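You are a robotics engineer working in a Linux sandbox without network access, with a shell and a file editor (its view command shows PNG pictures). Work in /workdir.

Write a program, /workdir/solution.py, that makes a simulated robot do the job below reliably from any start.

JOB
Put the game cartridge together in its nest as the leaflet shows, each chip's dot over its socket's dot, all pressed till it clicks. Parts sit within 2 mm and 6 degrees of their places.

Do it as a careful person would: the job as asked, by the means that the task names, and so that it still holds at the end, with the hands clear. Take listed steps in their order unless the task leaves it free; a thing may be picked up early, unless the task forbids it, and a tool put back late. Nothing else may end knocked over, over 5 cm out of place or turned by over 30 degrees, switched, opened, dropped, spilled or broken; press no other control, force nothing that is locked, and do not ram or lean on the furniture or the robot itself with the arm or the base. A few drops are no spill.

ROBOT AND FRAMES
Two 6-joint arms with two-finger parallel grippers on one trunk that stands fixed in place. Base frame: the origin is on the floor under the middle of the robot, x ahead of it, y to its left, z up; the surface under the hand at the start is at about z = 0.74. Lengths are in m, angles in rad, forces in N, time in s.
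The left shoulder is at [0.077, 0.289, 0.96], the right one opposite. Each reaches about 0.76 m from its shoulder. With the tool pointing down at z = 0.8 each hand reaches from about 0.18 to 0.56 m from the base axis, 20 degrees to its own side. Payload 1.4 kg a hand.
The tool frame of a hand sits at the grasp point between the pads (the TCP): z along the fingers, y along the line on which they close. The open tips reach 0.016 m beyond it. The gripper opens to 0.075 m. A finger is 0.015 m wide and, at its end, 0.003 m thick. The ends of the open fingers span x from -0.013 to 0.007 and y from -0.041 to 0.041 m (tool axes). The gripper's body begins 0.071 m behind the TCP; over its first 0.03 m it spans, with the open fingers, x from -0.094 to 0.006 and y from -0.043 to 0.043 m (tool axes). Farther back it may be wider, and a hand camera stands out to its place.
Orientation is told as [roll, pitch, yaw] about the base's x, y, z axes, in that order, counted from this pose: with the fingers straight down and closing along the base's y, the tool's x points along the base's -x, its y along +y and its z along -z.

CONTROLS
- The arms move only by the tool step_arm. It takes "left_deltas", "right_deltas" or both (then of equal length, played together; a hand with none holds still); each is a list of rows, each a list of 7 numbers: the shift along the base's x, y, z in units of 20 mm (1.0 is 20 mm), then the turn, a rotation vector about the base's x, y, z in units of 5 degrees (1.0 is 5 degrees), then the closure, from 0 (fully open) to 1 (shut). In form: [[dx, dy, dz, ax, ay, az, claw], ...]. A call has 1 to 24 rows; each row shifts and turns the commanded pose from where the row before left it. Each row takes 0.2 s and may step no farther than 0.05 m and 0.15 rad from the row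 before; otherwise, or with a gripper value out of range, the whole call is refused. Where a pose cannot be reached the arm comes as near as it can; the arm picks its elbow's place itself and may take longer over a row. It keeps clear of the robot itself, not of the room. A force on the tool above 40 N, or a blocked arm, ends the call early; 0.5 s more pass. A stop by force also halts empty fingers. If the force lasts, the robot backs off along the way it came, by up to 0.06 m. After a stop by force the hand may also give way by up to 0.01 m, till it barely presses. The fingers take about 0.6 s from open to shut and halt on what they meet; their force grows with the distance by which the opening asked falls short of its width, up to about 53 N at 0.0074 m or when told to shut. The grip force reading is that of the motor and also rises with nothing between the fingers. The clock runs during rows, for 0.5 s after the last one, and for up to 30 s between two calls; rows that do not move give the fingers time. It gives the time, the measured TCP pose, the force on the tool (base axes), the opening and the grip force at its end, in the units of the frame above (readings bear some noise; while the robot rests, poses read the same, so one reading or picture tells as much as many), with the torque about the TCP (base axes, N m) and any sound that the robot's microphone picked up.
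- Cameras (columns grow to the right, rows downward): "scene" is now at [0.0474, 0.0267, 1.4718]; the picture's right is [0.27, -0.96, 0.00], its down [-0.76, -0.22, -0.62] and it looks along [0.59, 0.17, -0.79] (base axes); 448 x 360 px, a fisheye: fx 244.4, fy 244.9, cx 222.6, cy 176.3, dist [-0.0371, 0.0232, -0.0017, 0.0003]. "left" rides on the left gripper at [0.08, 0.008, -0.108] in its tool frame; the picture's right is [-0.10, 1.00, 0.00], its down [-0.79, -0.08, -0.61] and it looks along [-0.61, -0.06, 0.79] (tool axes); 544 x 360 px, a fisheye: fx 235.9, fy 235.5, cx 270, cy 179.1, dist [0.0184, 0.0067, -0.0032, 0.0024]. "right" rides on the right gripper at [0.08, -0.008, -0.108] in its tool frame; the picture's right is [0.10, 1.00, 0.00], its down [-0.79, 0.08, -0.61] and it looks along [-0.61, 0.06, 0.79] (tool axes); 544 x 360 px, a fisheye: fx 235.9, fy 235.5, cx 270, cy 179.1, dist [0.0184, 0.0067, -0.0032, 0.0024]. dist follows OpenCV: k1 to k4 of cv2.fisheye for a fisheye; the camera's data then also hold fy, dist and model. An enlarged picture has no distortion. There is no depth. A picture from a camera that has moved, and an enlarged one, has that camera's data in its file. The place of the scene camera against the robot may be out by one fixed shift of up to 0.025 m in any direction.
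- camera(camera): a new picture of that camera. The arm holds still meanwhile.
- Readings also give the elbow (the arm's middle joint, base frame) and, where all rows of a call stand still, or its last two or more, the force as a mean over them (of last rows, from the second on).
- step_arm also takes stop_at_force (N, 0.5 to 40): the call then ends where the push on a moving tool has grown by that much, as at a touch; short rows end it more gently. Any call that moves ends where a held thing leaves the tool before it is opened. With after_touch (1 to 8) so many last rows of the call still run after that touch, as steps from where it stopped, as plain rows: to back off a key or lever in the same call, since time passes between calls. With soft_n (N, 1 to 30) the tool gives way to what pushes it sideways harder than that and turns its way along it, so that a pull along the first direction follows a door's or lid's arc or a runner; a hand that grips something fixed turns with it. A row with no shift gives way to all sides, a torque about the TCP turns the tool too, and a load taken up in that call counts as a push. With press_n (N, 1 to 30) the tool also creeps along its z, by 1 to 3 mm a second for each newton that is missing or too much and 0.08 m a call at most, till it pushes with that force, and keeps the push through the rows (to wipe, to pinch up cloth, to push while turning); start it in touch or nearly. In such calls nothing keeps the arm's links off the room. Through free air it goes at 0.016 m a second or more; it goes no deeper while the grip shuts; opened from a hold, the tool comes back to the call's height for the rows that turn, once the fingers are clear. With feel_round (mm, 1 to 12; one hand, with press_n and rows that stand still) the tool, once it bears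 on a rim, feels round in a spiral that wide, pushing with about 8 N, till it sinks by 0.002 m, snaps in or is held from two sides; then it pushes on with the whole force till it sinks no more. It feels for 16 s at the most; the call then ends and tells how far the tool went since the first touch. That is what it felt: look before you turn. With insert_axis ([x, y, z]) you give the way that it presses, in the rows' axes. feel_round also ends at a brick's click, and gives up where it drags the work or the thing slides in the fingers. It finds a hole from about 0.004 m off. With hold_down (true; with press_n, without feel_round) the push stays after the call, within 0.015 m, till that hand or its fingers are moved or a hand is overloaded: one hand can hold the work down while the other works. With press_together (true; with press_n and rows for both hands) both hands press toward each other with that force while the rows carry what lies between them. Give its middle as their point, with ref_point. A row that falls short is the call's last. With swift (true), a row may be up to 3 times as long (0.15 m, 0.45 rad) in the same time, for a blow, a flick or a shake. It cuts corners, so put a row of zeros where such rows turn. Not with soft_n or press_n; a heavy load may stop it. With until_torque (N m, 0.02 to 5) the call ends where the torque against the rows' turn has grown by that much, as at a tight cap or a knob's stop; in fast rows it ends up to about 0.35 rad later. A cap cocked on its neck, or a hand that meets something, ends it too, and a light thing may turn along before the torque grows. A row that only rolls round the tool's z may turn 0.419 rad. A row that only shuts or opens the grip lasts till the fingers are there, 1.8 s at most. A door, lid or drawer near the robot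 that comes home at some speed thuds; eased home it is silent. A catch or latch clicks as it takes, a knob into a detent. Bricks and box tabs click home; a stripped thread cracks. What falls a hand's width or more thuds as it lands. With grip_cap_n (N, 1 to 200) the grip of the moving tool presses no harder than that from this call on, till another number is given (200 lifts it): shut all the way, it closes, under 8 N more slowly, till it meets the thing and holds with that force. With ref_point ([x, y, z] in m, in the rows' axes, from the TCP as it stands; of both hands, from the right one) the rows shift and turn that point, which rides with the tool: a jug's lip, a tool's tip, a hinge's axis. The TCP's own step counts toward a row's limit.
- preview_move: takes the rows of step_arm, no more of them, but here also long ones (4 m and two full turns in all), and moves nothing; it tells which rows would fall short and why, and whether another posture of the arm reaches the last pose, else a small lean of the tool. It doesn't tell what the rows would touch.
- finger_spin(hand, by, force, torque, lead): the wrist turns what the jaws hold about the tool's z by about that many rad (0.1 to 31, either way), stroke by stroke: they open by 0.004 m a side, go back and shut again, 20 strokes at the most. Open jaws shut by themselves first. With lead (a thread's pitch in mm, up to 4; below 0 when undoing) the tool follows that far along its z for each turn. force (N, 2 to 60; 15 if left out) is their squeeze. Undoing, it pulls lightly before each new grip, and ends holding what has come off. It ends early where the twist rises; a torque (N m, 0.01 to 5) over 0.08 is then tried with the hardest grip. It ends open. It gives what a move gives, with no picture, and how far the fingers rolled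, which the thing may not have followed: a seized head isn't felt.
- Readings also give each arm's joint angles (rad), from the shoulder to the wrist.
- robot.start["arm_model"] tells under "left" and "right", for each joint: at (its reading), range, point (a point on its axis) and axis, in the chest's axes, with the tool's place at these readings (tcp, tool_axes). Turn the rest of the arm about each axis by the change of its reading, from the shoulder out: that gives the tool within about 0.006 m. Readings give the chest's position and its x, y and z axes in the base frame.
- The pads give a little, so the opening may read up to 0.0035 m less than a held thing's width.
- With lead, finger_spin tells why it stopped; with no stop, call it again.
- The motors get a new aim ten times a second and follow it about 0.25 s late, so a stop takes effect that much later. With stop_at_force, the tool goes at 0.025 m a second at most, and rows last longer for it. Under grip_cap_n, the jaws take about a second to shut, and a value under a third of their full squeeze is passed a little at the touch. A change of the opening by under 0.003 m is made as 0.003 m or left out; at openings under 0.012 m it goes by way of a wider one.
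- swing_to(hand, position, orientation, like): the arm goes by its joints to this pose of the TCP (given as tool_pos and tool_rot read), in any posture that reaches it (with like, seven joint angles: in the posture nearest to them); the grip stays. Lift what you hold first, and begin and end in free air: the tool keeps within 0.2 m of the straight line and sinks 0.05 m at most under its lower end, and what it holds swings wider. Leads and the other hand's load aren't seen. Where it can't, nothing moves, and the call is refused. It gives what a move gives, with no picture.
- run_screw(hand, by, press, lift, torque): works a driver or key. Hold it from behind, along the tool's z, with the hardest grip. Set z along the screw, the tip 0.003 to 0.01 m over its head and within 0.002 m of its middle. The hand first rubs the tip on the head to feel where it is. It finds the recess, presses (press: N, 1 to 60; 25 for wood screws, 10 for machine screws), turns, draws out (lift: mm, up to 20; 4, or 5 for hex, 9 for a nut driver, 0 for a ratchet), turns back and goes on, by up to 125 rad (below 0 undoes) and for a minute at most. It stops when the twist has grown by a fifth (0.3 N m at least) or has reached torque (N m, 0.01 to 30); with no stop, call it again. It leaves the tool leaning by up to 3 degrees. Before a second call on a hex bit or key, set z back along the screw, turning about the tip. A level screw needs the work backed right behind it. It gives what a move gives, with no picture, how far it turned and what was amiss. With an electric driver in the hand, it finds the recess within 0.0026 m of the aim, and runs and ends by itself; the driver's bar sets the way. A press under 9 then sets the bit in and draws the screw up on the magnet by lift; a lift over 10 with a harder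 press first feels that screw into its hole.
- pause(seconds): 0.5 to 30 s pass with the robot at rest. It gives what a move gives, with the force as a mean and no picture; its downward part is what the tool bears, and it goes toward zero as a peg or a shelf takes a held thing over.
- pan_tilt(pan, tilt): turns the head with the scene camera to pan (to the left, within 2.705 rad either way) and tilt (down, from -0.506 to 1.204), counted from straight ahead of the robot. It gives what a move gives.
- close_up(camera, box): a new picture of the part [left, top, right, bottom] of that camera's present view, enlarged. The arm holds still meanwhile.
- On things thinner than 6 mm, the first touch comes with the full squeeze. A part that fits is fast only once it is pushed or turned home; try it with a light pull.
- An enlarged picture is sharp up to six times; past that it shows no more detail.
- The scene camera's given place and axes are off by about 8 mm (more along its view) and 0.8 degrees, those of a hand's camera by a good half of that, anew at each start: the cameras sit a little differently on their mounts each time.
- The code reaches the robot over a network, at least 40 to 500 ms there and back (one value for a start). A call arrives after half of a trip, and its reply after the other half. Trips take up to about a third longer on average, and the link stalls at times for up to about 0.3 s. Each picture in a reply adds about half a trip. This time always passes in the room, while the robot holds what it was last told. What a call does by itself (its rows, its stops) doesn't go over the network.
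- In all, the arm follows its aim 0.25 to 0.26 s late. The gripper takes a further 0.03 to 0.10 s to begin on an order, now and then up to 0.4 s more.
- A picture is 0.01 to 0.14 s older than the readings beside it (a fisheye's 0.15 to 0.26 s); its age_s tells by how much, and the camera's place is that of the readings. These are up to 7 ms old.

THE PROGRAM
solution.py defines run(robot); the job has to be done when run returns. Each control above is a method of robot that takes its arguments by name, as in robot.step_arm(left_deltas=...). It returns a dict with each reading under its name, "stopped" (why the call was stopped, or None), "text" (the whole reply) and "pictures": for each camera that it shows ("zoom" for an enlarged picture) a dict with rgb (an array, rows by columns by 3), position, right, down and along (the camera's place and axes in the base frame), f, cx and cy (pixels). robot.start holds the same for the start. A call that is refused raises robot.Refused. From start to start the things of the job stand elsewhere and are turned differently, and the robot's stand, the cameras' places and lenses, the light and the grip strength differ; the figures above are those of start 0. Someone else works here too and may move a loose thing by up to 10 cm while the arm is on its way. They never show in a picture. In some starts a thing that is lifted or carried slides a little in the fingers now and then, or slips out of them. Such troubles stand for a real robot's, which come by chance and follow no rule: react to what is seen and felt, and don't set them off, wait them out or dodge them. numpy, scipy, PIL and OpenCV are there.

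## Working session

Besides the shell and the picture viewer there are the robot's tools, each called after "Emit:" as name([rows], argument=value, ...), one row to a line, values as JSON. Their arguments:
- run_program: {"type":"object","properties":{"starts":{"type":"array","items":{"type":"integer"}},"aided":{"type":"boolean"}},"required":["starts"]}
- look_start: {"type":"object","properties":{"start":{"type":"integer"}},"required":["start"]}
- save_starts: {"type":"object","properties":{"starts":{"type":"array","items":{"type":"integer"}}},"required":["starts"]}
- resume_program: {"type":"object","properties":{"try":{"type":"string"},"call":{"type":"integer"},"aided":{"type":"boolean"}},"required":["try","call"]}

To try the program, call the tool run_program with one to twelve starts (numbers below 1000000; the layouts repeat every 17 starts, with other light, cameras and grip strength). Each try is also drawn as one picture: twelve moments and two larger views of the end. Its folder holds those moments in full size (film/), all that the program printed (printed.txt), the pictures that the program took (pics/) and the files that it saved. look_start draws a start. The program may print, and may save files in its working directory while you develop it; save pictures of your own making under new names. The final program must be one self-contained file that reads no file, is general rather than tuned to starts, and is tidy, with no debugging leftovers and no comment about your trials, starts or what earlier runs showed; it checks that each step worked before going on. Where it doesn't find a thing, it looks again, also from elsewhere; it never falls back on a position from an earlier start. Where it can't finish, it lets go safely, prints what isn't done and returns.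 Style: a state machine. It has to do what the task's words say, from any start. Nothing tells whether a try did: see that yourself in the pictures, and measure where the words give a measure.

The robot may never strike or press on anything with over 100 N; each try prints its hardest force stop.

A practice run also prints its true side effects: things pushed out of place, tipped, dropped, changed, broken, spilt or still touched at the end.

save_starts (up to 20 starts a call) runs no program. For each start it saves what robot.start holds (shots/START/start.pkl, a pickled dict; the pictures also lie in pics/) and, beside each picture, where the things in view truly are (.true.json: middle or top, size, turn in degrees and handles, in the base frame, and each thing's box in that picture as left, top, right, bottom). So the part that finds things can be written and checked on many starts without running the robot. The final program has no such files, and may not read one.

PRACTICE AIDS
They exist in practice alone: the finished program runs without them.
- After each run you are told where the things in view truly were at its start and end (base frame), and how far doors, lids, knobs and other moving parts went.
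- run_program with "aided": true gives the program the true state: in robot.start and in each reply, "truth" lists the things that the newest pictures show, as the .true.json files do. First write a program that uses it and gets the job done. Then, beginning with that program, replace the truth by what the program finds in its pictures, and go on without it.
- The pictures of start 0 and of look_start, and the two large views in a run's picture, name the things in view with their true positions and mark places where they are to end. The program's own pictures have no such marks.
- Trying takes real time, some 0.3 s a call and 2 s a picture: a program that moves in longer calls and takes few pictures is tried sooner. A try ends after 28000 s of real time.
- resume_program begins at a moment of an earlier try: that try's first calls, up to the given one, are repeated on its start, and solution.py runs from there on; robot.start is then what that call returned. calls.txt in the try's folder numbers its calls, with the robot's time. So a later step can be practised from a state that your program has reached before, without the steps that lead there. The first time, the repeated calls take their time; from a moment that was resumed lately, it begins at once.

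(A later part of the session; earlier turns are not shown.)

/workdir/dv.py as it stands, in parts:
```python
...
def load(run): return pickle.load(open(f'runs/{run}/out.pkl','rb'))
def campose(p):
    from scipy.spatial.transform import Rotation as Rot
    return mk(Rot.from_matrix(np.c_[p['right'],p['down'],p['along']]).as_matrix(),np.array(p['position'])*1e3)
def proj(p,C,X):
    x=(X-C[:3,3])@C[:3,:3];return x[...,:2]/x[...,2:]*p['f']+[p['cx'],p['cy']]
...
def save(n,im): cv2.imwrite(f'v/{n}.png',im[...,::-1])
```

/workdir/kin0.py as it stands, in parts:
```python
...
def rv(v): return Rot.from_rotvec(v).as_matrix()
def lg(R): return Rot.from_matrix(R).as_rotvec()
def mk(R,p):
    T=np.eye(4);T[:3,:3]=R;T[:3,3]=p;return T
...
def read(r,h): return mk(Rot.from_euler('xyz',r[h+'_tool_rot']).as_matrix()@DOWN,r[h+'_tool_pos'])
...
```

View /workdir/v/a.png

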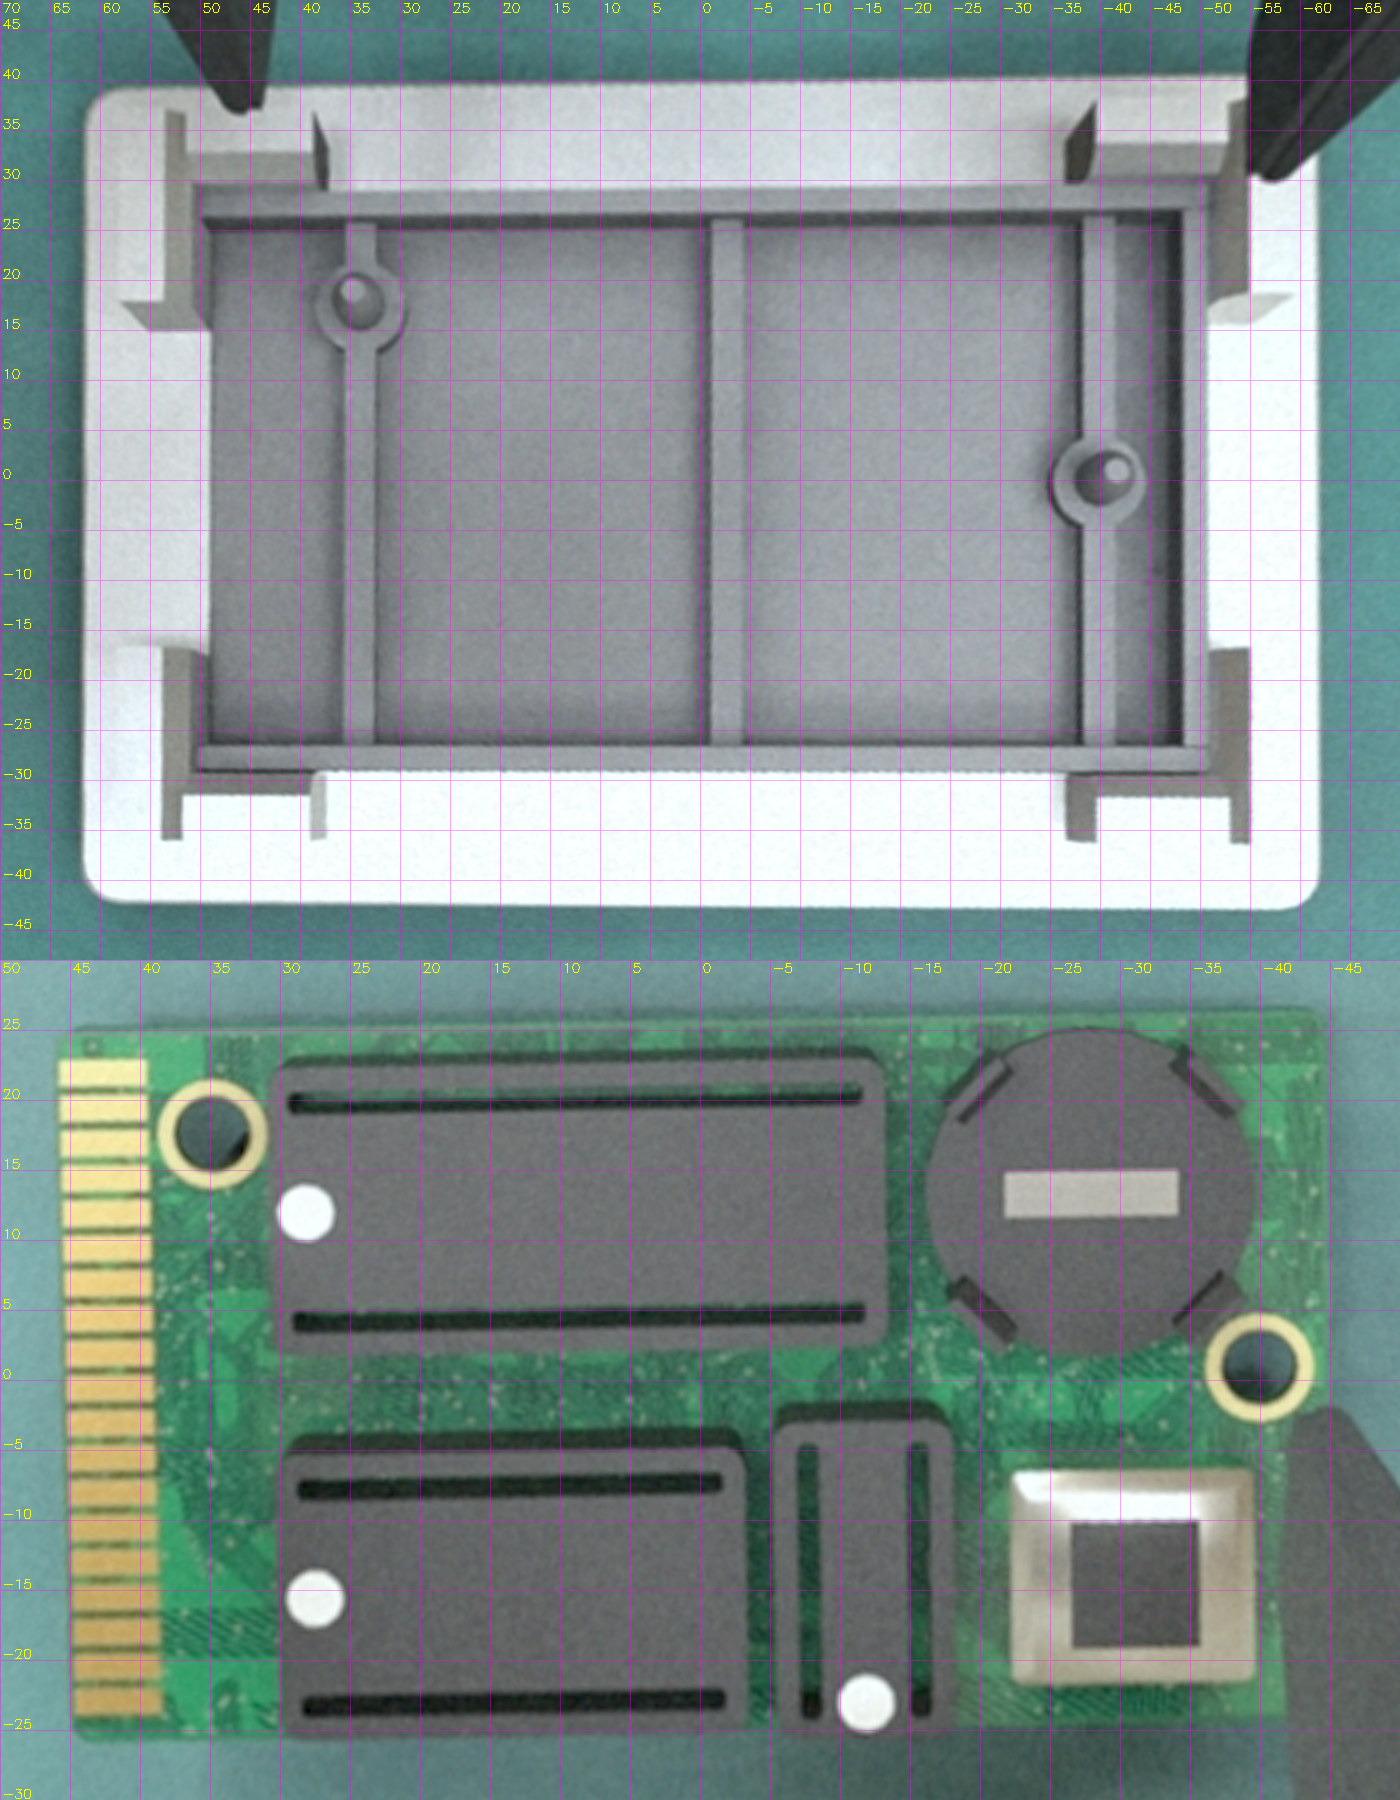

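```bash
cd /workdir; cat > ba.py <<'E'
"dev tool: bundle adjustment of part dimensions"
import numpy as np, cv2
from dv import *
from scipy.ndimage import map_coordinates as mc
class M:
    def __init__(s,counts=None,step=1.5): s.P=[];s.D=[];s.pol=[];s.name=[];s.box=[];s.cnt=[];s.fix=counts;s.step=step
    def n(s,L,mn=1):
        k=s.fix[len(s.cnt)] if s.fix else max(mn,int(round(L/s.step)));s.cnt.append(k);return k
    def line(s,nm,a,b,pol=0,m=.7):
        a=np.array(a,float);b=np.array(b,float);L=np.linalg.norm(b-a);d=(b-a)/L;k=s.n(L-2*m)
        t=m+(L-2*m)*(np.arange(k)+.5)/k
        s.P.append(a+t[:,None]*d);s.D.append(np.tile(d,(k,1)));s.pol+=[pol]*k;s.name+=[nm]*k
    def poly(s,nm,pts,z,pol=0,m=.7,close=True):
        for i in range(len(pts)-(not close)): s.line(f'{nm}{i}',[*pts[i],z],[*pts[(i+1)%len(pts)],z],pol,m)
    def rect(s,nm,x,y,sx,sy,z,pol=0,m=.7):
        s.poly(nm,[(x+sx/2,y-sy/2),(x+sx/2,y+sy/2),(x-sx/2,y+sy/2),(x-sx/2,y-sy/2)],z,pol,m)
    def circ(s,nm,x,y,r,z,pol=0):
        k=s.n(2*np.pi*r,14);a=np.arange(k)*2*np.pi/k
        s.P.append(np.c_[x+r*np.cos(a),y+r*np.sin(a),z+0*a]);s.D.append(np.c_[-np.sin(a),np.cos(a),0*a]);s.pol+=[pol]*k;s.name+=[nm]*k
    def solid(s,x,y,sx,sy,z0,z1): s.box.append([[x-sx/2,y-sy/2,z0],[x+sx/2,y+sy/2,z1]])
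    def done(s):
        s.P=np.vstack(s.P);s.D=np.vstack(s.D);s.pol=np.array(s.pol);s.name=np.array(s.name);s.box=np.array(s.box,float).reshape(-1,2,3);return s
def visible(m,C):
    if not len(m.box): return np.ones(len(m.P),bool)
    d=C[:3,3]-m.P;d/=np.linalg.norm(d,axis=1)[:,None]
    lo=m.box[:,0]+.05;hi=m.box[:,1]-.05
    a=(lo[None]-m.P[:,None])/d[:,None];b=(hi[None]-m.P[:,None])/d[:,None]
    t0=np.minimum(a,b).max(2);t1=np.maximum(a,b).min(2)
    return ~((t1>np.maximum(t0,0)+.05).any(1))
def normals(p,C,m):
    U=proj(p,C,m.P);t=proj(p,C,m.P+.1*m.D)-U;t/=np.linalg.norm(t,axis=1)[:,None]
    return U,t,np.c_[t[:,1],-t[:,0]]   # normal points to the left of the tangent seen from above (inside)
def grads(p,sig):
    k=('g',sig)
    if k not in p:
        im=cv2.GaussianBlur(p['rgb'].astype(np.float32),(0,0),sig)
        p[k]=np.dstack([cv2.Sobel(im,-1,1,0)/8,cv2.Sobel(im,-1,0,1)/8]),im.mean(2)
    return p[k]
def strength(p,sig,U,n,pol):
    G,L=grads(p,sig);u=U.astype(np.float32)
    gx=cv2.remap(np.ascontiguousarray(G[...,:3]),u[...,0],u[...,1],cv2.INTER_CUBIC);gy=cv2.remap(np.ascontiguousarray(G[...,3:]),u[...,0],u[...,1],cv2.INTER_CUBIC)
    g=gx*n[:,None,:1]+gy*n[:,None,1:]
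    s=np.sqrt((g*g).mean(2));sg=np.sign(g.sum(2))
    return np.where(sg*pol[:,None]<0,0,s),sg
def measure(p,C,m,R,mask=None):
    U,t,n=normals(p,C,m);H=p['rgb'].shape[0]
    ok=visible(m,C)&(U>4).all(1)&(U<H-5).all(1)
    if mask is not None: ok&=~mask[np.clip(U[:,1].astype(int),0,H-1),np.clip(U[:,0].astype(int),0,H-1)]
    i=np.nonzero(ok)[0];o=np.arange(-R-1,R+1.01,.5)
    S,sg=strength(p,1. if R<6 else 1.5,U[i,None]+o[None,:,None]*n[i,None],n[i],m.pol[i])
    pk=(S[:,1:-1]>=S[:,:-2])&(S[:,1:-1]>S[:,2:])&(S[:,1:-1]>1.2)
    sc=pk*np.sqrt(S[:,1:-1])*np.exp(-.5*(o[1:-1]/(.6*R))**2);j=sc.argmax(1)+1;r=np.arange(len(i));good=sc.max(1)>0
    a,b,c=S[r,j-1],S[r,j],S[r,j+1];d=o[j]+.25*(a-c)/(a-2*b+c-1e-9)
    w=b/(b+4)
    return i[good],(U[i]+d[:,None]*n[i])[good],n[i][good],w[good],sg[r,j][good],len(i)
def nudge(C,x,c):
    R=rv(x[3:]);return mk(R,c-R@c+x[:3])@C
def coarse(p,C,m,R=90):
    best=(-1,);c=m.P.mean(0)
    for yaw in(-6,-3,0,3,6):
      for sc in(-8,0,8):
        v=c-C[:3,3];v/=np.linalg.norm(v)
        C1=nudge(C,np.r_[v*sc,0,0,np.radians(yaw)],c)
        U,t,n=normals(p,C1,m);i=np.nonzero(visible(m,C1))[0][::max(1,len(U)//150)]
        g=np.mgrid[-R:R+1:4,-R:R+1:4].reshape(2,-1).T
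        S,_=strength(p,2.5,U[i,None]+g[None],n[i],m.pol[i]);s=(S/(S+3)).mean(0);k=s.argmax()
        if s[k]>best[0]:best=(s[k],C1,g[k])
    _,C1,g=best;z=((c-C1[:3,3])@C1[:3,:3])[2];C1=C1.copy();C1[:3,3]-=C1[:3,:2]@g*z/p['f'];return C1
def refine(p,C,m,Rs=(14,10,10,7,7,5,4,3,2,2),mask=None):
    c=m.P.mean(0)
    for R in Rs:
        i,Q,n,w,sg,N=measure(p,C,m,R,mask)
        for _ in range(3):
            f=lambda x:((proj(p,nudge(C,x,c),m.P[i])-Q)*n).sum(1)
            r=f(np.zeros(6));J=np.array([(f(e*1e-4)-r)/1e-4 for e in np.eye(6)]).T
            W=w/(1+(r/(R*.3))**2)
            x=-np.linalg.solve(J.T@(J*W[:,None])+np.diag([1e-2]*3+[300]*3),J.T@(W*r));C=nudge(C,x,c)
    return C,(np.abs(r)<1).sum()/N
def draw(p,C,m,s=2,im=None):
    if im is None: im=cv2.resize((255*(p['rgb']/255.)**.75).astype(np.uint8),None,fx=s,fy=s,interpolation=cv2.INTER_CUBIC)
    U=proj(p,C,m.P)[visible(m,C)]
    for u in (U+.5)*s-.5: cv2.circle(im,tuple(int(v) for v in np.round(u*16)),14,(255,0,0),-1,cv2.LINE_AA,4)
    return im
def adjust(build,par,free,views,Rs=(4,3,2,2,1.5),show=True):
    m=build(par,M());cnt=m.cnt;c=m.P.mean(0);bias=0
    for R in Rs:
        m=build(par,M(cnt));obs=[measure(v['pic'],v['C'],m,R,v.get('mask')) for v in views]
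        for _ in range(2):
            dP=[(build({**par,k:par[k]+1e-3},M(cnt)).P-m.P) for k in free]
            nv=len(views);nf=len(free);A=np.zeros((7*nv+nf,)*2);b=np.zeros(len(A));res=[]
            for k,(v,(i,Q,n,w,sg,N)) in enumerate(zip(views,obs)):
                p,C=v['pic'],v['C'];f=lambda C,P:((proj(p,C,P)-Q)*n).sum(1)
                r0=f(C,m.P[i]);r=r0+sg*v.get('b',0)
                J=np.array([(f(nudge(C,e*1e-4,c),m.P[i])-r0)/1e-4 for e in np.eye(6)]+[sg]+[(f(C,(m.P+d)[i])-r0)/1e-3 for d in dP]).T
                W=w/(1+(r/(R*.25))**2);ix=np.r_[7*k:7*k+7,7*nv:7*nv+nf]
                A[np.ix_(ix,ix)]+=J.T@(J*W[:,None]);b[ix]+=J.T@(W*r);res.append(r)
                A[7*k+6,7*k+6]+=20;b[7*k+6]+=20*v.get('b',0)
            A+=np.diag(([1e-3]*3+[30]*3+[0])*nv+[.3]*nf);x=-np.linalg.solve(A,b)
            for k,v in enumerate(views): v['C']=nudge(v['C'],x[7*k:7*k+6],c);v['b']=v.get('b',0)+x[7*k+6]
            for k,d in zip(free,x[7*nv:]): par[k]+=d
            m=build(par,M(cnt))
    sd=np.sqrt(np.diag(np.linalg.inv(A)))[7*nv:]*.4
    if show:
        print(' '.join(f'{k}={par[k]:.2f}({s:.2f})' for k,s in zip(free,sd)))
        print('views',[(round(float(np.median(np.abs(r))),2),round(float((np.abs(r)<.7).sum()/o[5]),2),round(float(v['b']),2)) for r,o,v in zip(res,obs,views)])
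    return m,res,obs
def sheet(views,m,name='a',cols=3,s=1.2):
    ims=[draw(v['pic'],v['C'],m,s) for v in views]
    while len(ims)%cols: ims.append(ims[0]*0)
    save(name,np.vstack([np.hstack(ims[i:i+cols]) for i in range(0,len(ims),cols)]))
E
cat > m_board.py <<'E'
from ba import *
par=dict(W=51,L=90,t=1.6,h1x=18,h1y=35,h2x=0,h2y=-39.5,ro=3.9,ri=2.6,zs=5,gx=13.5,gy=8.6,gw=20.5,gl=44,gs=7.62,sw=1.5,gsl=41,
 sx=-13.5,sy=13.5,sl=33,ssl=30.4,lx=-12.5,ly=-11.6,lw=12.8,ll=22.6,ls=3.81,lsl=20,dr=2,gdy=19.5,sdy=14,ldx=-9,zd=5.05,
 cx=13.5,cy=-28,cr=11.6,cz=3,stw=3.3,stl=12.4,stz=3.1,fx=-13.5,fy=-31,fw=15.3,fl=17.4,fz=3,iw=9,iz=5,gy0=38.6,gx0=23.5,gold=0)
def build(p,m):
    g=type('o',(),p)
    m.rect('pcb',0,0,g.W,g.L,g.t,0,2.5);m.solid(0,0,g.W,g.L,0,g.t)
    for k,(x,y) in enumerate([(g.h1x,g.h1y),(g.h2x,g.h2y)]):
        m.circ(f'ring{k}',x,y,g.ro,g.t,0);m.circ(f'hole{k}',x,y,g.ri,g.t,-1)
    for nm,x,y,w,l in[('game',g.gx,g.gy,g.gw,g.gl),('save',g.sx,g.sy,g.gw,g.sl),('lock',g.lx,g.ly,g.ll,g.lw)]:
        m.rect(nm,x,y,w,l,g.zs,0,2);m.solid(x,y,w,l,g.t,g.zs)
    for k in(-1,1):
        m.rect('gslot',g.gx+k*g.gs,g.gy,g.sw,g.gsl,g.zs,-1,.6);m.rect('sslot',g.sx+k*g.gs,g.sy,g.sw,g.ssl,g.zs,-1,.6);m.rect('lslot',g.lx,g.ly+k*g.ls,g.lsl,g.sw,g.zs,-1,.6)
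    m.circ('gd',g.gx,g.gy+g.gdy,g.dr,g.zd,1);m.circ('sd',g.sx,g.sy+g.sdy,g.dr,g.zd,1);m.circ('ld',g.lx+g.ldx,g.ly,g.dr,g.zd,1)
    m.circ('cell',g.cx,g.cy,g.cr,g.cz);m.rect('strip',g.cx,g.cy,g.stw,g.stl,g.stz,1,.5)
    m.rect('frame',g.fx,g.fy,g.fw,g.fl,g.fz,0,1.2);m.rect('ic',g.fx,g.fy,g.iw,g.iw,g.iz,-1);m.solid(g.fx,g.fy,g.iw,g.iw,g.t,g.iz);m.solid(g.fx,g.fy,g.fw,g.fl,g.t,g.fz)
    m.line('gold',(-g.gx0,g.gy0,g.t),(g.gx0,g.gy0,g.t),1)
    return m.done()
if __name__=='__main__':
    o=load('004_start10');P=[p for p in o['pics'] if p['tag'].startswith('board')]
    B=mk(rv([0,0,np.pi]),[445,250,760]);m=build(par,M());V=[]
    for v in P:
        C0=np.linalg.inv(B)@campose(v['pic'])
        if v['tag'][5]=='_':
            C=coarse(v['pic'],C0,m);last=None
        else: C=V[-1]['C']
        C,q=refine(v['pic'],C,m);print(v['tag'],round(q,2),np.round(C[:3,3]-C0[:3,3],1),np.round(np.degrees(lg(C[:3,:3]@C0[:3,:3].T)),1));v['C']=C;V.append(v)
    free=[k for k in par if k not in('L','t','gold','gx0')]
    m,res,obs=adjust(build,par,free,V,(6,5,4,3,2,2,1.5))
    pickle.dump((par,[(v['tag'],v['C']) for v in V]),open('board.pkl','wb'))
    sheet([V[i] for i in(1,2,4,5,6,8,9,12,13)],m)
E
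time python3 m_board.py
```

```text
board_0_-15 0.68 [ 0.4 -1.3  2.5] [ 0.2  1.4 -3.1]
board-1_0_-15 0.24 [-22.5   5.8  12.5] [-2.4 -5.4 -4.9]
board1_0_-15 0.35 [-14.7   1.1  13.1] [-0.5 -3.3 -3.4]
board_0_25 0.63 [12.4 -2.   9.4] [-2.2 -1.4 -2.5]
board-1_0_25 0.34 [21.7 -6.   6.2] [-1.   0.1 -3. ]
board1_0_25 0.18 [30.6 -6.7 12.7] [ 0.7  0.1 -2.3]
board_0_42 0.72 [11.1 -2.6  6.2] [-2.2  0.2 -1.7]
board_60_0 0.68 [ 5.2  3.6 -0.1] [-2.   2.6 -3.4]
board-1_60_0 0.21 [ 2.6 -2.   6.4] [-0.1  1.7 -3.4]
board1_60_0 0.2 [5.7 8.8 1.9] [-3.2  3.4 -1.9]
board_-80_0 0.67 [-2.1 -3.   5.5] [ 0.6  0.8 -0.8]
board-1_-80_0 0.57 [-2.8 -3.1  5.6] [ 0.4  1.6 -2.3]
board1_-80_0 0.51 [0.2 2.  7.7] [-1.3  2.3 -1.6]
board_-80_35 0.73 [-4.  -6.   5.2] [-1.7  2.8 -1.9]
board_-130_0 0.59 [ 2.7  5.4 11. ] [ 0.1  3.6 -1.2]
board-1_-130_0 0.43 [-8.2  0.7  2.7] [ 2.7 -0.3 -1.7]
board1_-130_0 0.35 [-1.2  6.7  8. ] [ 0.3  2.  -1.6]
W=50.75(0.02) h1x=18.28(0.01) h1y=34.26(0.01) h2x=0.21(0.01) h2y=-39.95(0.01) ro=3.83(0.01) ri=2.74(0.01) zs=6.09(0.01) gx=13.75(0.01) gy=8.16(0.01) gw=20.18(0.01) gl=42.81(0.02) gs=7.65(0.00) sw=1.62(0.01) gsl=39.83(0.04) sx=-13.33(0.01) sy=13.20(0.01) sl=32.67(0.02) ssl=29.65(0.04) lx=-12.82(0.01) ly=-11.36(0.01) lw=12.54(0.02) ll=22.42(0.02) ls=3.83(0.01) lsl=19.46(0.04) dr=1.90(0.01) gdy=18.80(0.02) sdy=13.70(0.02) ldx=-8.59(0.02) zd=6.15(0.02) cx=13.23(0.01) cy=-27.96(0.01) cr=11.67(0.01) cz=2.79(0.02) stw=3.24(0.02) stl=12.24(0.04) stz=2.84(0.02) fx=-13.84(0.01) fy=-30.42(0.01) fw=15.13(0.02) fl=17.12(0.02) fz=3.77(0.02) iw=9.08(0.02) iz=5.08(0.02) gy0=38.84(0.01)
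views [(0.1, 0.84, -0.09), (0.66, 0.25, -0.04), (0.6, 0.3, -0.12), (0.12, 0.83, -0.11), (0.2, 0.34, 0.03), (0.96, 0.13, -0.06), (0.18, 0.84, -0.1), (0.13, 0.89, -0.11), (1.1, 0.12, -0.01), (0.7, 0.2, 0.05), (0.16, 0.88, -0.04), (0.15, 0.95, 0.13), (0.15, 0.88, 0.08), (0.19, 0.86, -0.09), (0.14, 0.81, -0.14), (0.17, 0.53, -0.01), (0.28, 0.41, -0.09)]
real	0m6.748s
user	0m8.527s
sys	0m0.518s
```

View /workdir/v/a.png

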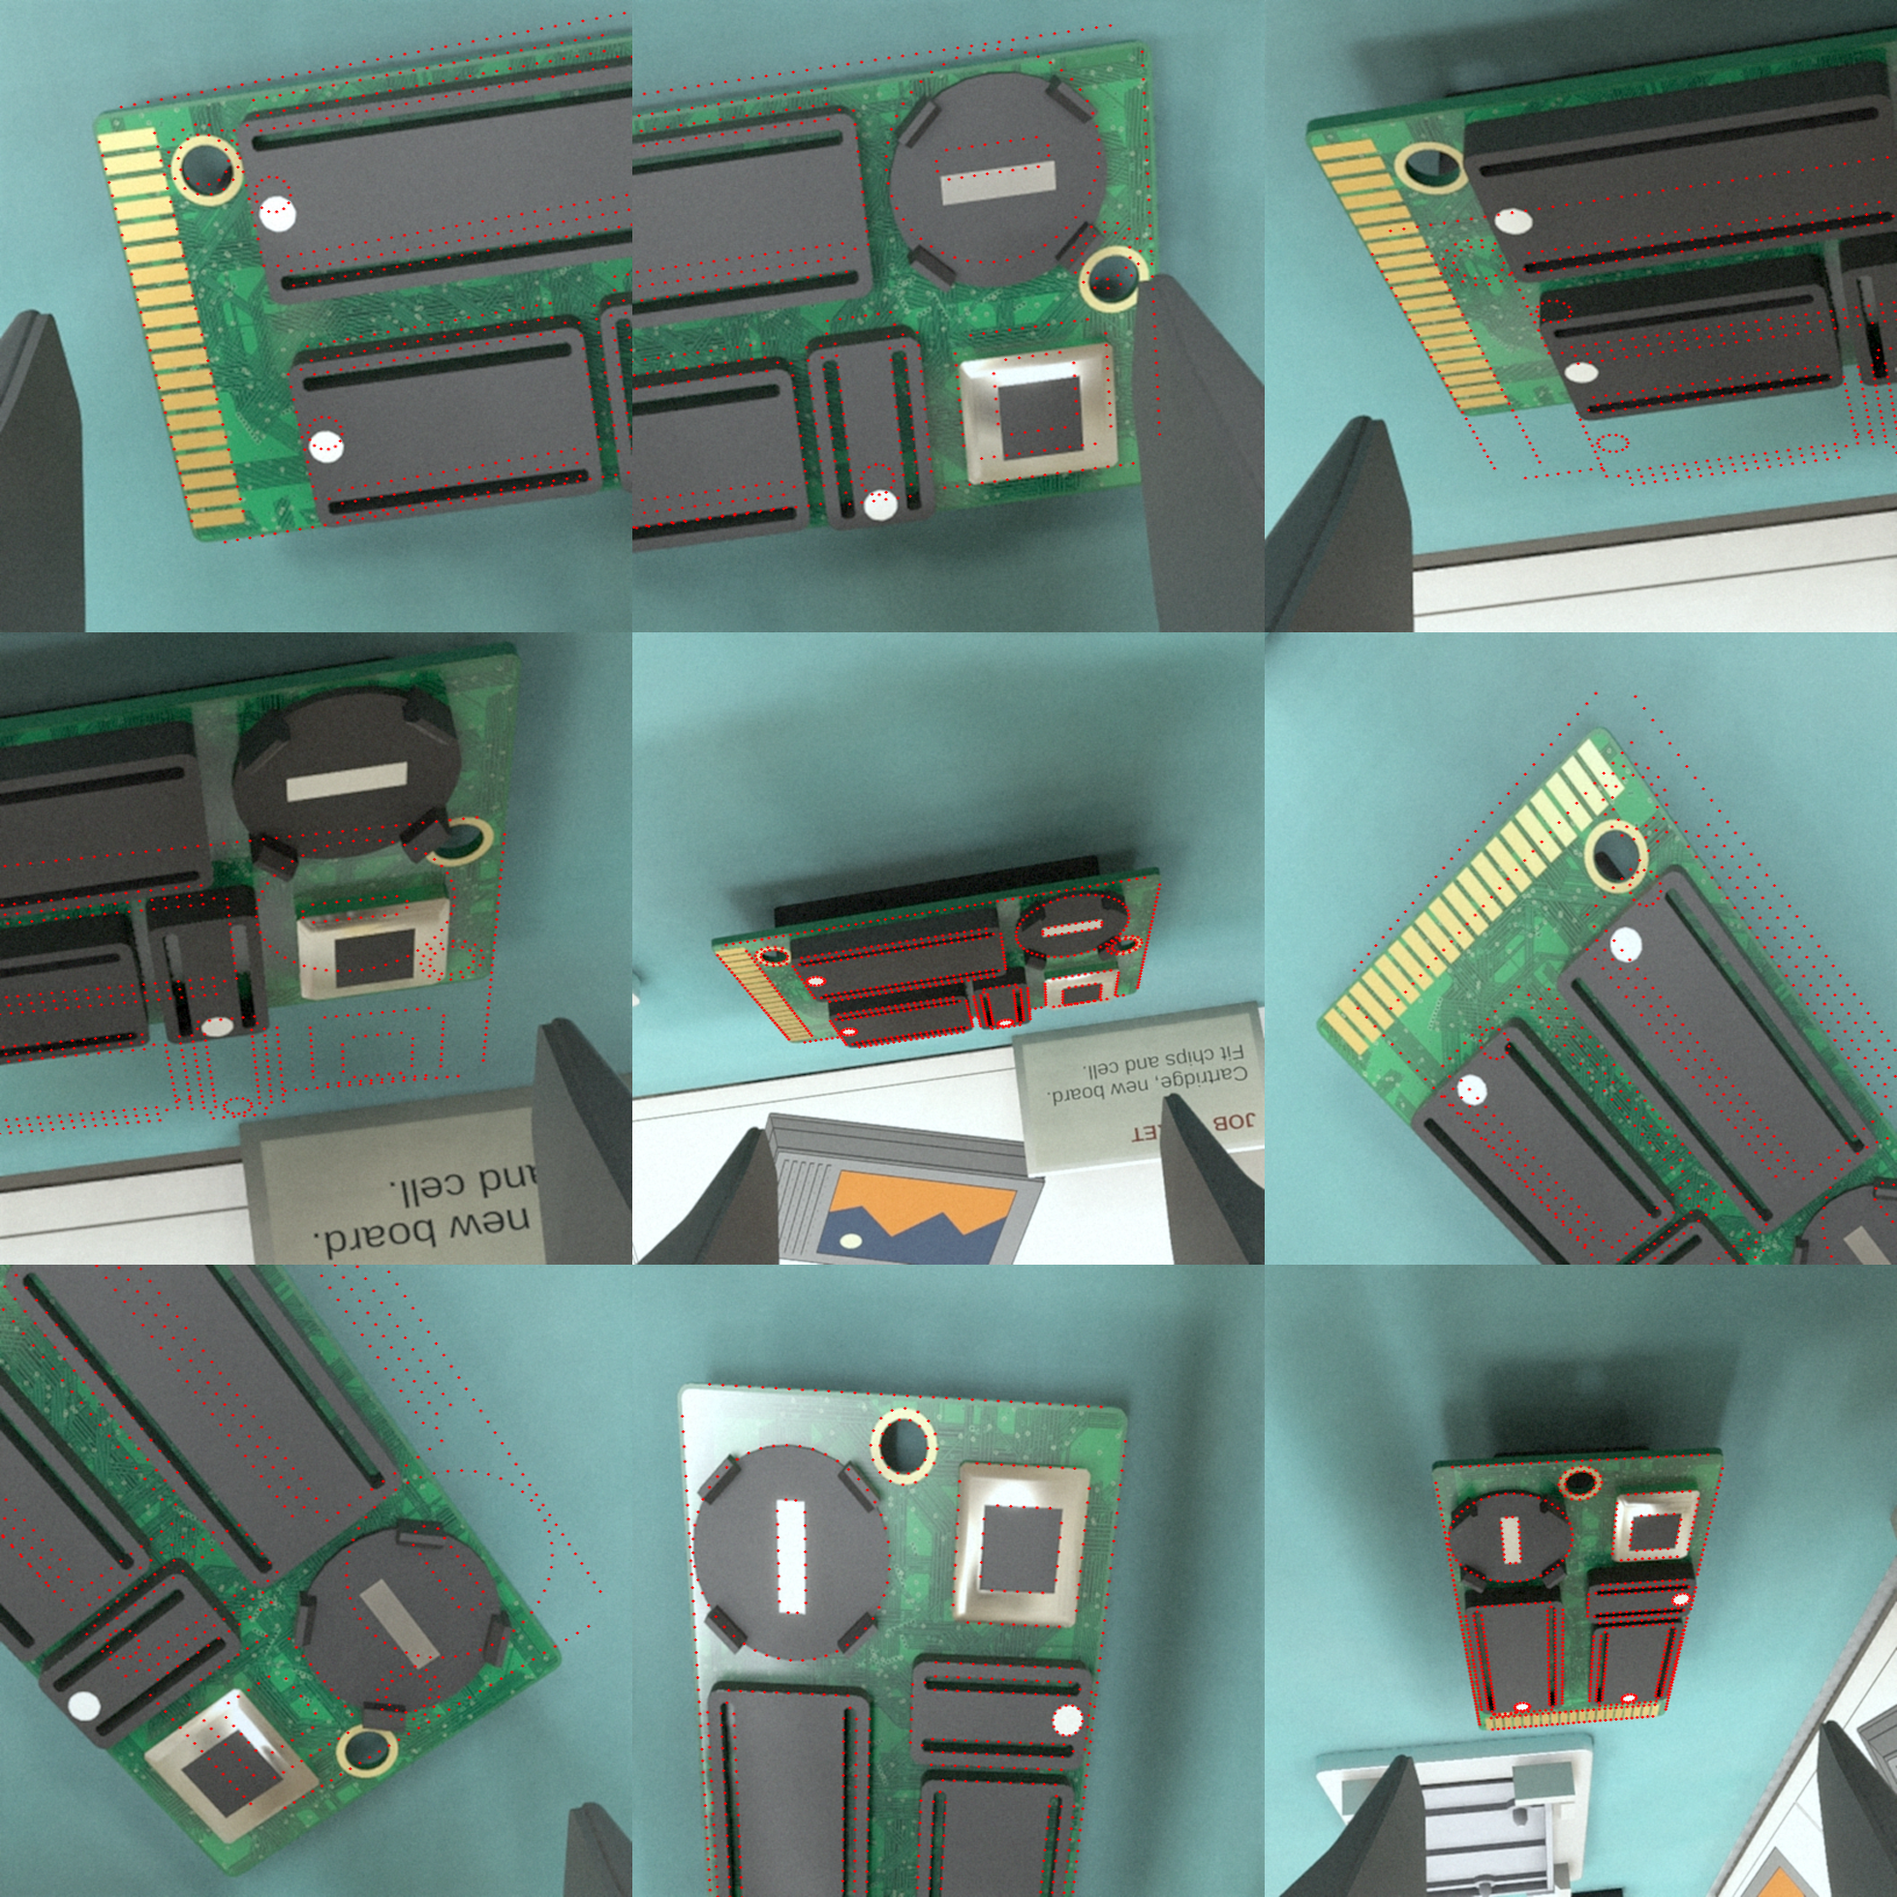

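```bash
cd /workdir; python3 - <<'E'
import re
s=open('m_board.py').read()
s=s.replace("""    o=load('004_start10')""","""    par.update(pickle.load(open('board.pkl','rb'))[0]);par.update(gs=7.62,ls=3.81)
    o=load('004_start10')""")
s=s.replace("""        if v['tag'][5]=='_':
            C=coarse(v['pic'],C0,m);last=None
        else: C=V[-1]['C']
""","""        C=coarse(v['pic'],C0,m,100)
""").replace("('L','t','gold','gx0')","('t','gold','gx0','gs','h1x','h1y')").replace("par.update(gs=7.62,ls=3.81)","par.update(gs=7.62,ls=3.81,h1x=18,h1y=34)")
open('m_board.py','w').write(s)
E
python3 m_board.py
```

```text
board_0_-15 0.85 [ 2.6 -1.3  1.5] [ 0.2  2.2 -3.2]
board-1_0_-15 0.89 [ 2.4 -1.3  1.9] [ 0.2  1.7 -3.2]
board1_0_-15 0.91 [ 2.3 -1.3  2.4] [ 0.1  1.5 -3.2]
board_0_25 0.86 [11.2 -4.6  6.7] [-1.4 -0.8 -2.8]
board-1_0_25 0.89 [ 6.8 -3.6  5. ] [-1.4  0.7 -2.5]
board1_0_25 0.84 [ 6.  -3.3  4.6] [-1.4  1.  -2.4]
board_0_42 0.87 [ 9.2 -4.   4.8] [-2.   0.6 -2.1]
board_60_0 0.89 [6.2 1.1 1.1] [-1.2  2.9 -3.6]
board-1_60_0 0.91 [7.7 1.1 3.6] [-0.5  1.6 -3.2]
board1_60_0 0.95 [8.3 2.  4. ] [-0.5  1.4 -3.1]
board_-80_0 0.92 [1.4 1.1 7.7] [-0.8  2.1 -1.2]
board-1_-80_0 0.92 [-1.4  0.9  8.1] [-0.9  1.9 -2.2]
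board1_-80_0 0.89 [-2.2  1.6  8.6] [-1.1  1.7 -2.4]
board_-80_35 0.89 [-3.7 -4.3  9.1] [-2.8  3.1 -2. ]
board_-130_0 0.85 [-0.8  5.5  9.9] [ 0.3  2.5 -1.9]
board-1_-130_0 0.85 [-1.7  5.9 11. ] [-0.4  2.2 -2.5]
board1_-130_0 0.88 [-2.   6.3 11. ] [-0.8  2.  -2.7]
W=50.44(0.01) L=89.45(0.02) h2x=0.25(0.01) h2y=-39.73(0.01) ro=3.81(0.01) ri=2.74(0.01) zs=6.06(0.01) gx=13.70(0.01) gy=8.11(0.01) gw=20.05(0.01) gl=42.56(0.02) sw=1.63(0.00) gsl=39.66(0.02) sx=-13.26(0.01) sy=13.11(0.01) sl=32.46(0.01) ssl=29.52(0.02) lx=-12.74(0.01) ly=-11.31(0.01) lw=12.42(0.01) ll=22.31(0.02) ls=3.80(0.00) lsl=19.41(0.03) dr=1.88(0.00) gdy=18.68(0.01) sdy=13.62(0.01) ldx=-8.54(0.01) zd=6.13(0.01) cx=13.20(0.01) cy=-27.79(0.01) cr=11.59(0.01) cz=2.78(0.02) stw=3.18(0.01) stl=12.14(0.03) stz=2.82(0.02) fx=-13.73(0.01) fy=-30.26(0.01) fw=15.04(0.01) fl=17.03(0.01) fz=3.75(0.02) iw=9.06(0.01) iz=5.04(0.02) gy0=38.62(0.01)
views [(0.12, 0.84, -0.13), (0.14, 0.88, -0.03), (0.13, 0.91, -0.01), (0.13, 0.83, -0.12), (0.12, 0.89, -0.01), (0.13, 0.82, -0.05), (0.18, 0.83, -0.12), (0.13, 0.87, -0.14), (0.13, 0.9, -0.04), (0.14, 0.92, -0.01), (0.17, 0.88, -0.07), (0.14, 0.89, 0.04), (0.16, 0.87, -0.01), (0.19, 0.85, -0.12), (0.16, 0.81, -0.17), (0.13, 0.83, -0.05), (0.15, 0.85, -0.11)]
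```

```bash
cd /workdir; python3 - <<'E'
s=open('m_board.py').read()
s=s.replace("m.rect('pcb',0,0,g.W,g.L,g.t,0,2.5)","m.rect('pcb',g.ox,g.oy,g.W,g.L,g.t,0,2.5)").replace("par=dict(W=51","par=dict(ox=0,oy=0,W=51")
s=s.replace("('t','gold','gx0','gs','h1x','h1y')","('t','gold','gx0','h1y','h2y','h1x','h2x')").replace("h1x=18,h1y=34)","h1x=18,h1y=34,h2x=0,h2y=-40)")
s=s.replace("    m=build(par,M());V=[]","XX").replace("m=build(par,M());V=[]","par.update({k:par[k]-.2 for k in 'gx gy sx sy lx ly cx cy fx fy gy0 ox oy'.split()});m=build(par,M());V=[]")
open('m_board.py','w').write(s)
E
python3 m_board.py | tail -2
cat > m_nest.py <<'E'
from ba import *
par=dict(W=84,L=128,t=6,ox=0,oy=0,zr=13,rw=29,rl=50,wi=26.6,li=47.6,zb=10.5,r1=34,r2=-3,r3=-40,rb=3,br=4.5,pz=17.5,pr=1.2,p1x=18,p1y=34,p2x=0,p2y=-40,
 gz=20,gi=31,gj=52,go=35.5,gp=56.5,ga=37,gb=16.5,fz=8,gzc=16,gic=29.5,gjc=50.5)
def build(p,m):
    g=type('o',(),p)
    m.rect('plate',g.ox,g.oy,g.W,g.L,g.t,1,5);m.solid(0,0,g.W,g.L,0,g.t)
    m.poly('rimo',[(-g.rw,g.rl),(-g.rw,-g.rl),(g.rw,-g.rl),(g.rw,g.rl)],g.zr,0,.7,False)
    m.poly('rimi',[(-g.wi,g.rl),(-g.wi,-g.li),(g.wi,-g.li),(g.wi,g.rl)],g.zr,-1,.7,False)
    m.line('mouth',(26,g.rl,g.fz),(-26,g.rl,g.fz),-1)
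    for k in(-1,1): m.solid(k*(g.rw+g.wi)/2,0,g.rw-g.wi,2*g.rl,g.t,g.zr)
    m.solid(0,-(g.rl+g.li)/2,2*g.rw,g.rl-g.li,g.t,g.zr)
    for n,(y,segs) in enumerate([(g.r1,[(-26,13)]),(g.r2,[(-26,26)]),(g.r3,[(-26,-5),(5,26)])]):
        for a,b in segs:
            m.line(f'rib{n}a',(a,y-g.rb/2,g.zb),(b,y-g.rb/2,g.zb),1);m.line(f'rib{n}b',(b,y+g.rb/2,g.zb),(a,y+g.rb/2,g.zb),1)
    for x,y in[(g.p1x,g.p1y),(g.p2x,g.p2y)]:
        m.circ('boss',x,y,g.br,g.zb,1);m.circ('peg',x,y,g.pr,g.pz,1);m.solid(x,y,4.5,4.5,g.zb,g.pz-2)
    for a in(-1,1):
        for b in(-1,1):
            m.line('gi',(a*g.gi,b*g.ga,g.gz),(a*g.gi,b*g.gj,g.gz));m.line('gj',(a*g.gb,b*g.gj,g.gz),(a*g.go,b*g.gj,g.gz))
            m.line('go',(a*g.go,b*g.ga,g.gz),(a*g.go,b*g.gj,g.gz));m.line('gp',(a*g.gb,b*g.gp,g.gz),(a*g.go,b*g.gp,g.gz))
            m.line('ga',(a*g.gi,b*g.ga,g.gz),(a*g.go,b*g.ga,g.gz),0,.4);m.line('gb',(a*g.gb,b*g.gj,g.gz),(a*g.gb,b*g.gp,g.gz),0,.4)
            m.line('gic',(a*g.gic,b*g.ga,g.gzc),(a*g.gic,b*g.gjc,g.gzc));m.line('gjc',(a*g.gb,b*g.gjc,g.gzc),(a*g.gic,b*g.gjc,g.gzc))
            m.solid(a*(g.gi+g.go)/2,b*(g.ga+g.gp)/2,g.go-g.gi,g.gp-g.ga,g.t,g.gz);m.solid(a*(g.gb+g.go)/2,b*(g.gj+g.gp)/2,g.go-g.gb,g.gp-g.gj,g.t,g.gz)
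    return m.done()
if __name__=='__main__':
    import os
    if os.path.exists('nest.pkl'): par.update(pickle.load(open('nest.pkl','rb'))[0])
    m=build(par,M());V=[]
    for run,N in[('004_start10',[410,110,748]),('004_start0',[360,10,748])]:
      for v in load(run)['pics']:
        if not v['tag'].startswith('nest'):continue
        C0=np.linalg.inv(mk(np.eye(3),N))@campose(v['pic']);C=coarse(v['pic'],C0,m,70)
        v['mask']=cv2.dilate((cv2.blur(v['pic']['rgb'].max(2),(15,15))<62).astype(np.uint8),np.ones((15,15)))>0
        C,q=refine(v['pic'],C,m,mask=v['mask']);print(v['tag'],round(q,2),np.round(C[:3,3]-C0[:3,3],1),np.round(np.degrees(lg(C[:3,:3]@C0[:3,:3].T)),1));v['C']=C;V.append(v)
    free=[k for k in par if k not in('t','r1','r3','p1x','p1y','p2x','p2y')]
    m,res,obs=adjust(build,par,free,V,(8,7,6,5,4,3,2,2,1.5))
    pickle.dump((par,[(v['tag'],v['C']) for v in V]),open('nest.pkl','wb'))
    sheet([V[i] for i in(0,1,2,3,4,5,6,7,9)],m)
E
python3 m_nest.py >/dev/null; python3 m_nest.py
```

```text
ox=-0.26(0.01) oy=-0.16(0.01) W=50.56(0.01) L=89.70(0.01) ro=3.81(0.00) ri=2.76(0.01) zs=6.07(0.01) gx=13.50(0.01) gy=7.99(0.01) gw=20.09(0.01) gl=42.68(0.01) gs=7.63(0.00) sw=1.64(0.00) gsl=39.78(0.02) sx=-13.52(0.01) sy=13.00(0.01) sl=32.54(0.01) ssl=29.60(0.02) lx=-13.01(0.01) ly=-11.49(0.01) lw=12.45(0.01) ll=22.36(0.02) ls=3.81(0.00) lsl=19.46(0.03) dr=1.88(0.00) gdy=18.73(0.01) sdy=13.65(0.01) ldx=-8.56(0.01) zd=6.14(0.01) cx=12.99(0.01) cy=-28.02(0.01) cr=11.62(0.01) cz=2.77(0.02) stw=3.19(0.01) stl=12.18(0.03) stz=2.82(0.02) fx=-14.01(0.01) fy=-30.49(0.01) fw=15.08(0.01) fl=17.07(0.01) fz=3.76(0.02) iw=9.09(0.01) iz=5.05(0.02) gy0=38.57(0.01)
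views [(0.11, 0.87, -0.14), (0.1, 0.93, -0.03), (0.12, 0.91, -0.01), (0.13, 0.82, -0.13), (0.11, 0.92, -0.02), (0.13, 0.83, -0.05), (0.18, 0.83, -0.13), (0.13, 0.88, -0.14), (0.1, 0.94, -0.04), (0.13, 0.92, -0.02), (0.16, 0.87, -0.09), (0.14, 0.94, 0.01), (0.14, 0.85, -0.02), (0.18, 0.85, -0.13), (0.13, 0.81, -0.18), (0.1, 0.87, -0.06), (0.14, 0.85, -0.12)]
nest_0_-15 0.92 [-1.8  2.6 -0.8] [-0.4 -2.3 -3.4]
nest_0_25 0.94 [-4.   3.4  3.7] [ 0.9 -1.7 -3.3]
nest_0_42 0.54 [2.9 4.8 7.7] [ 0.9  0.3 -3.5]
nest_60_0 0.93 [-9.3  1.3  3.4] [ 0.1 -1.5 -3.6]
nest_-80_0 0.94 [ 3.6 -2.9  6.5] [ 0.4 -2.3 -3.4]
nest_-80_35 0.89 [3.6 3.2 5.8] [ 1.2 -2.9 -3.1]
nest_-130_0 0.92 [ 4.  -8.2  9.3] [ 0.4 -2.3 -3.5]
nest_0_-15 0.91 [ 5.1  5.7 -9.3] [-1.6 -3.3 -1.2]
nest_0_25 0.94 [ 6.9  5.9 -0.4] [ 0.4 -3.1 -2. ]
nest_70_0 0.93 [ 0.5 12.5 -1.9] [-0.4 -3.2 -1.6]
nest_-60_0 0.93 [ 3.8 -2.7 -4.5] [-1.3 -3.4 -1.4]
W=85.69(0.02) L=127.65(0.02) ox=-0.01(0.01) oy=-0.06(0.01) zr=14.07(0.01) rw=28.94(0.01) rl=49.94(0.01) wi=26.52(0.01) li=47.52(0.01) zb=11.78(0.02) r2=-3.01(0.01) rb=3.14(0.01) br=4.56(0.01) pz=17.73(0.03) pr=1.14(0.01) gz=18.32(0.01) gi=31.49(0.01) gj=52.50(0.01) go=36.07(0.02) gp=57.09(0.02) ga=37.89(0.02) gb=16.92(0.02) fz=8.39(0.05) gzc=16.05(0.03) gic=29.06(0.02) gjc=50.19(0.02)
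views [(0.14, 0.9, 0.19), (0.11, 0.92, -0.02), (0.45, 0.46, 0.06), (0.15, 0.91, 0.12), (0.16, 0.89, 0.09), (0.13, 0.85, -0.06), (0.13, 0.91, 0.11), (0.12, 0.89, 0.32), (0.09, 0.94, 0.09), (0.14, 0.89, 0.28), (0.12, 0.91, 0.24)]/workdir/ba.py:27: RuntimeWarning: divide by zero encountered in divide
  a=(lo[None]-m.P[:,None])/d[:,None];b=(hi[None]-m.P[:,None])/d[:,None]
```

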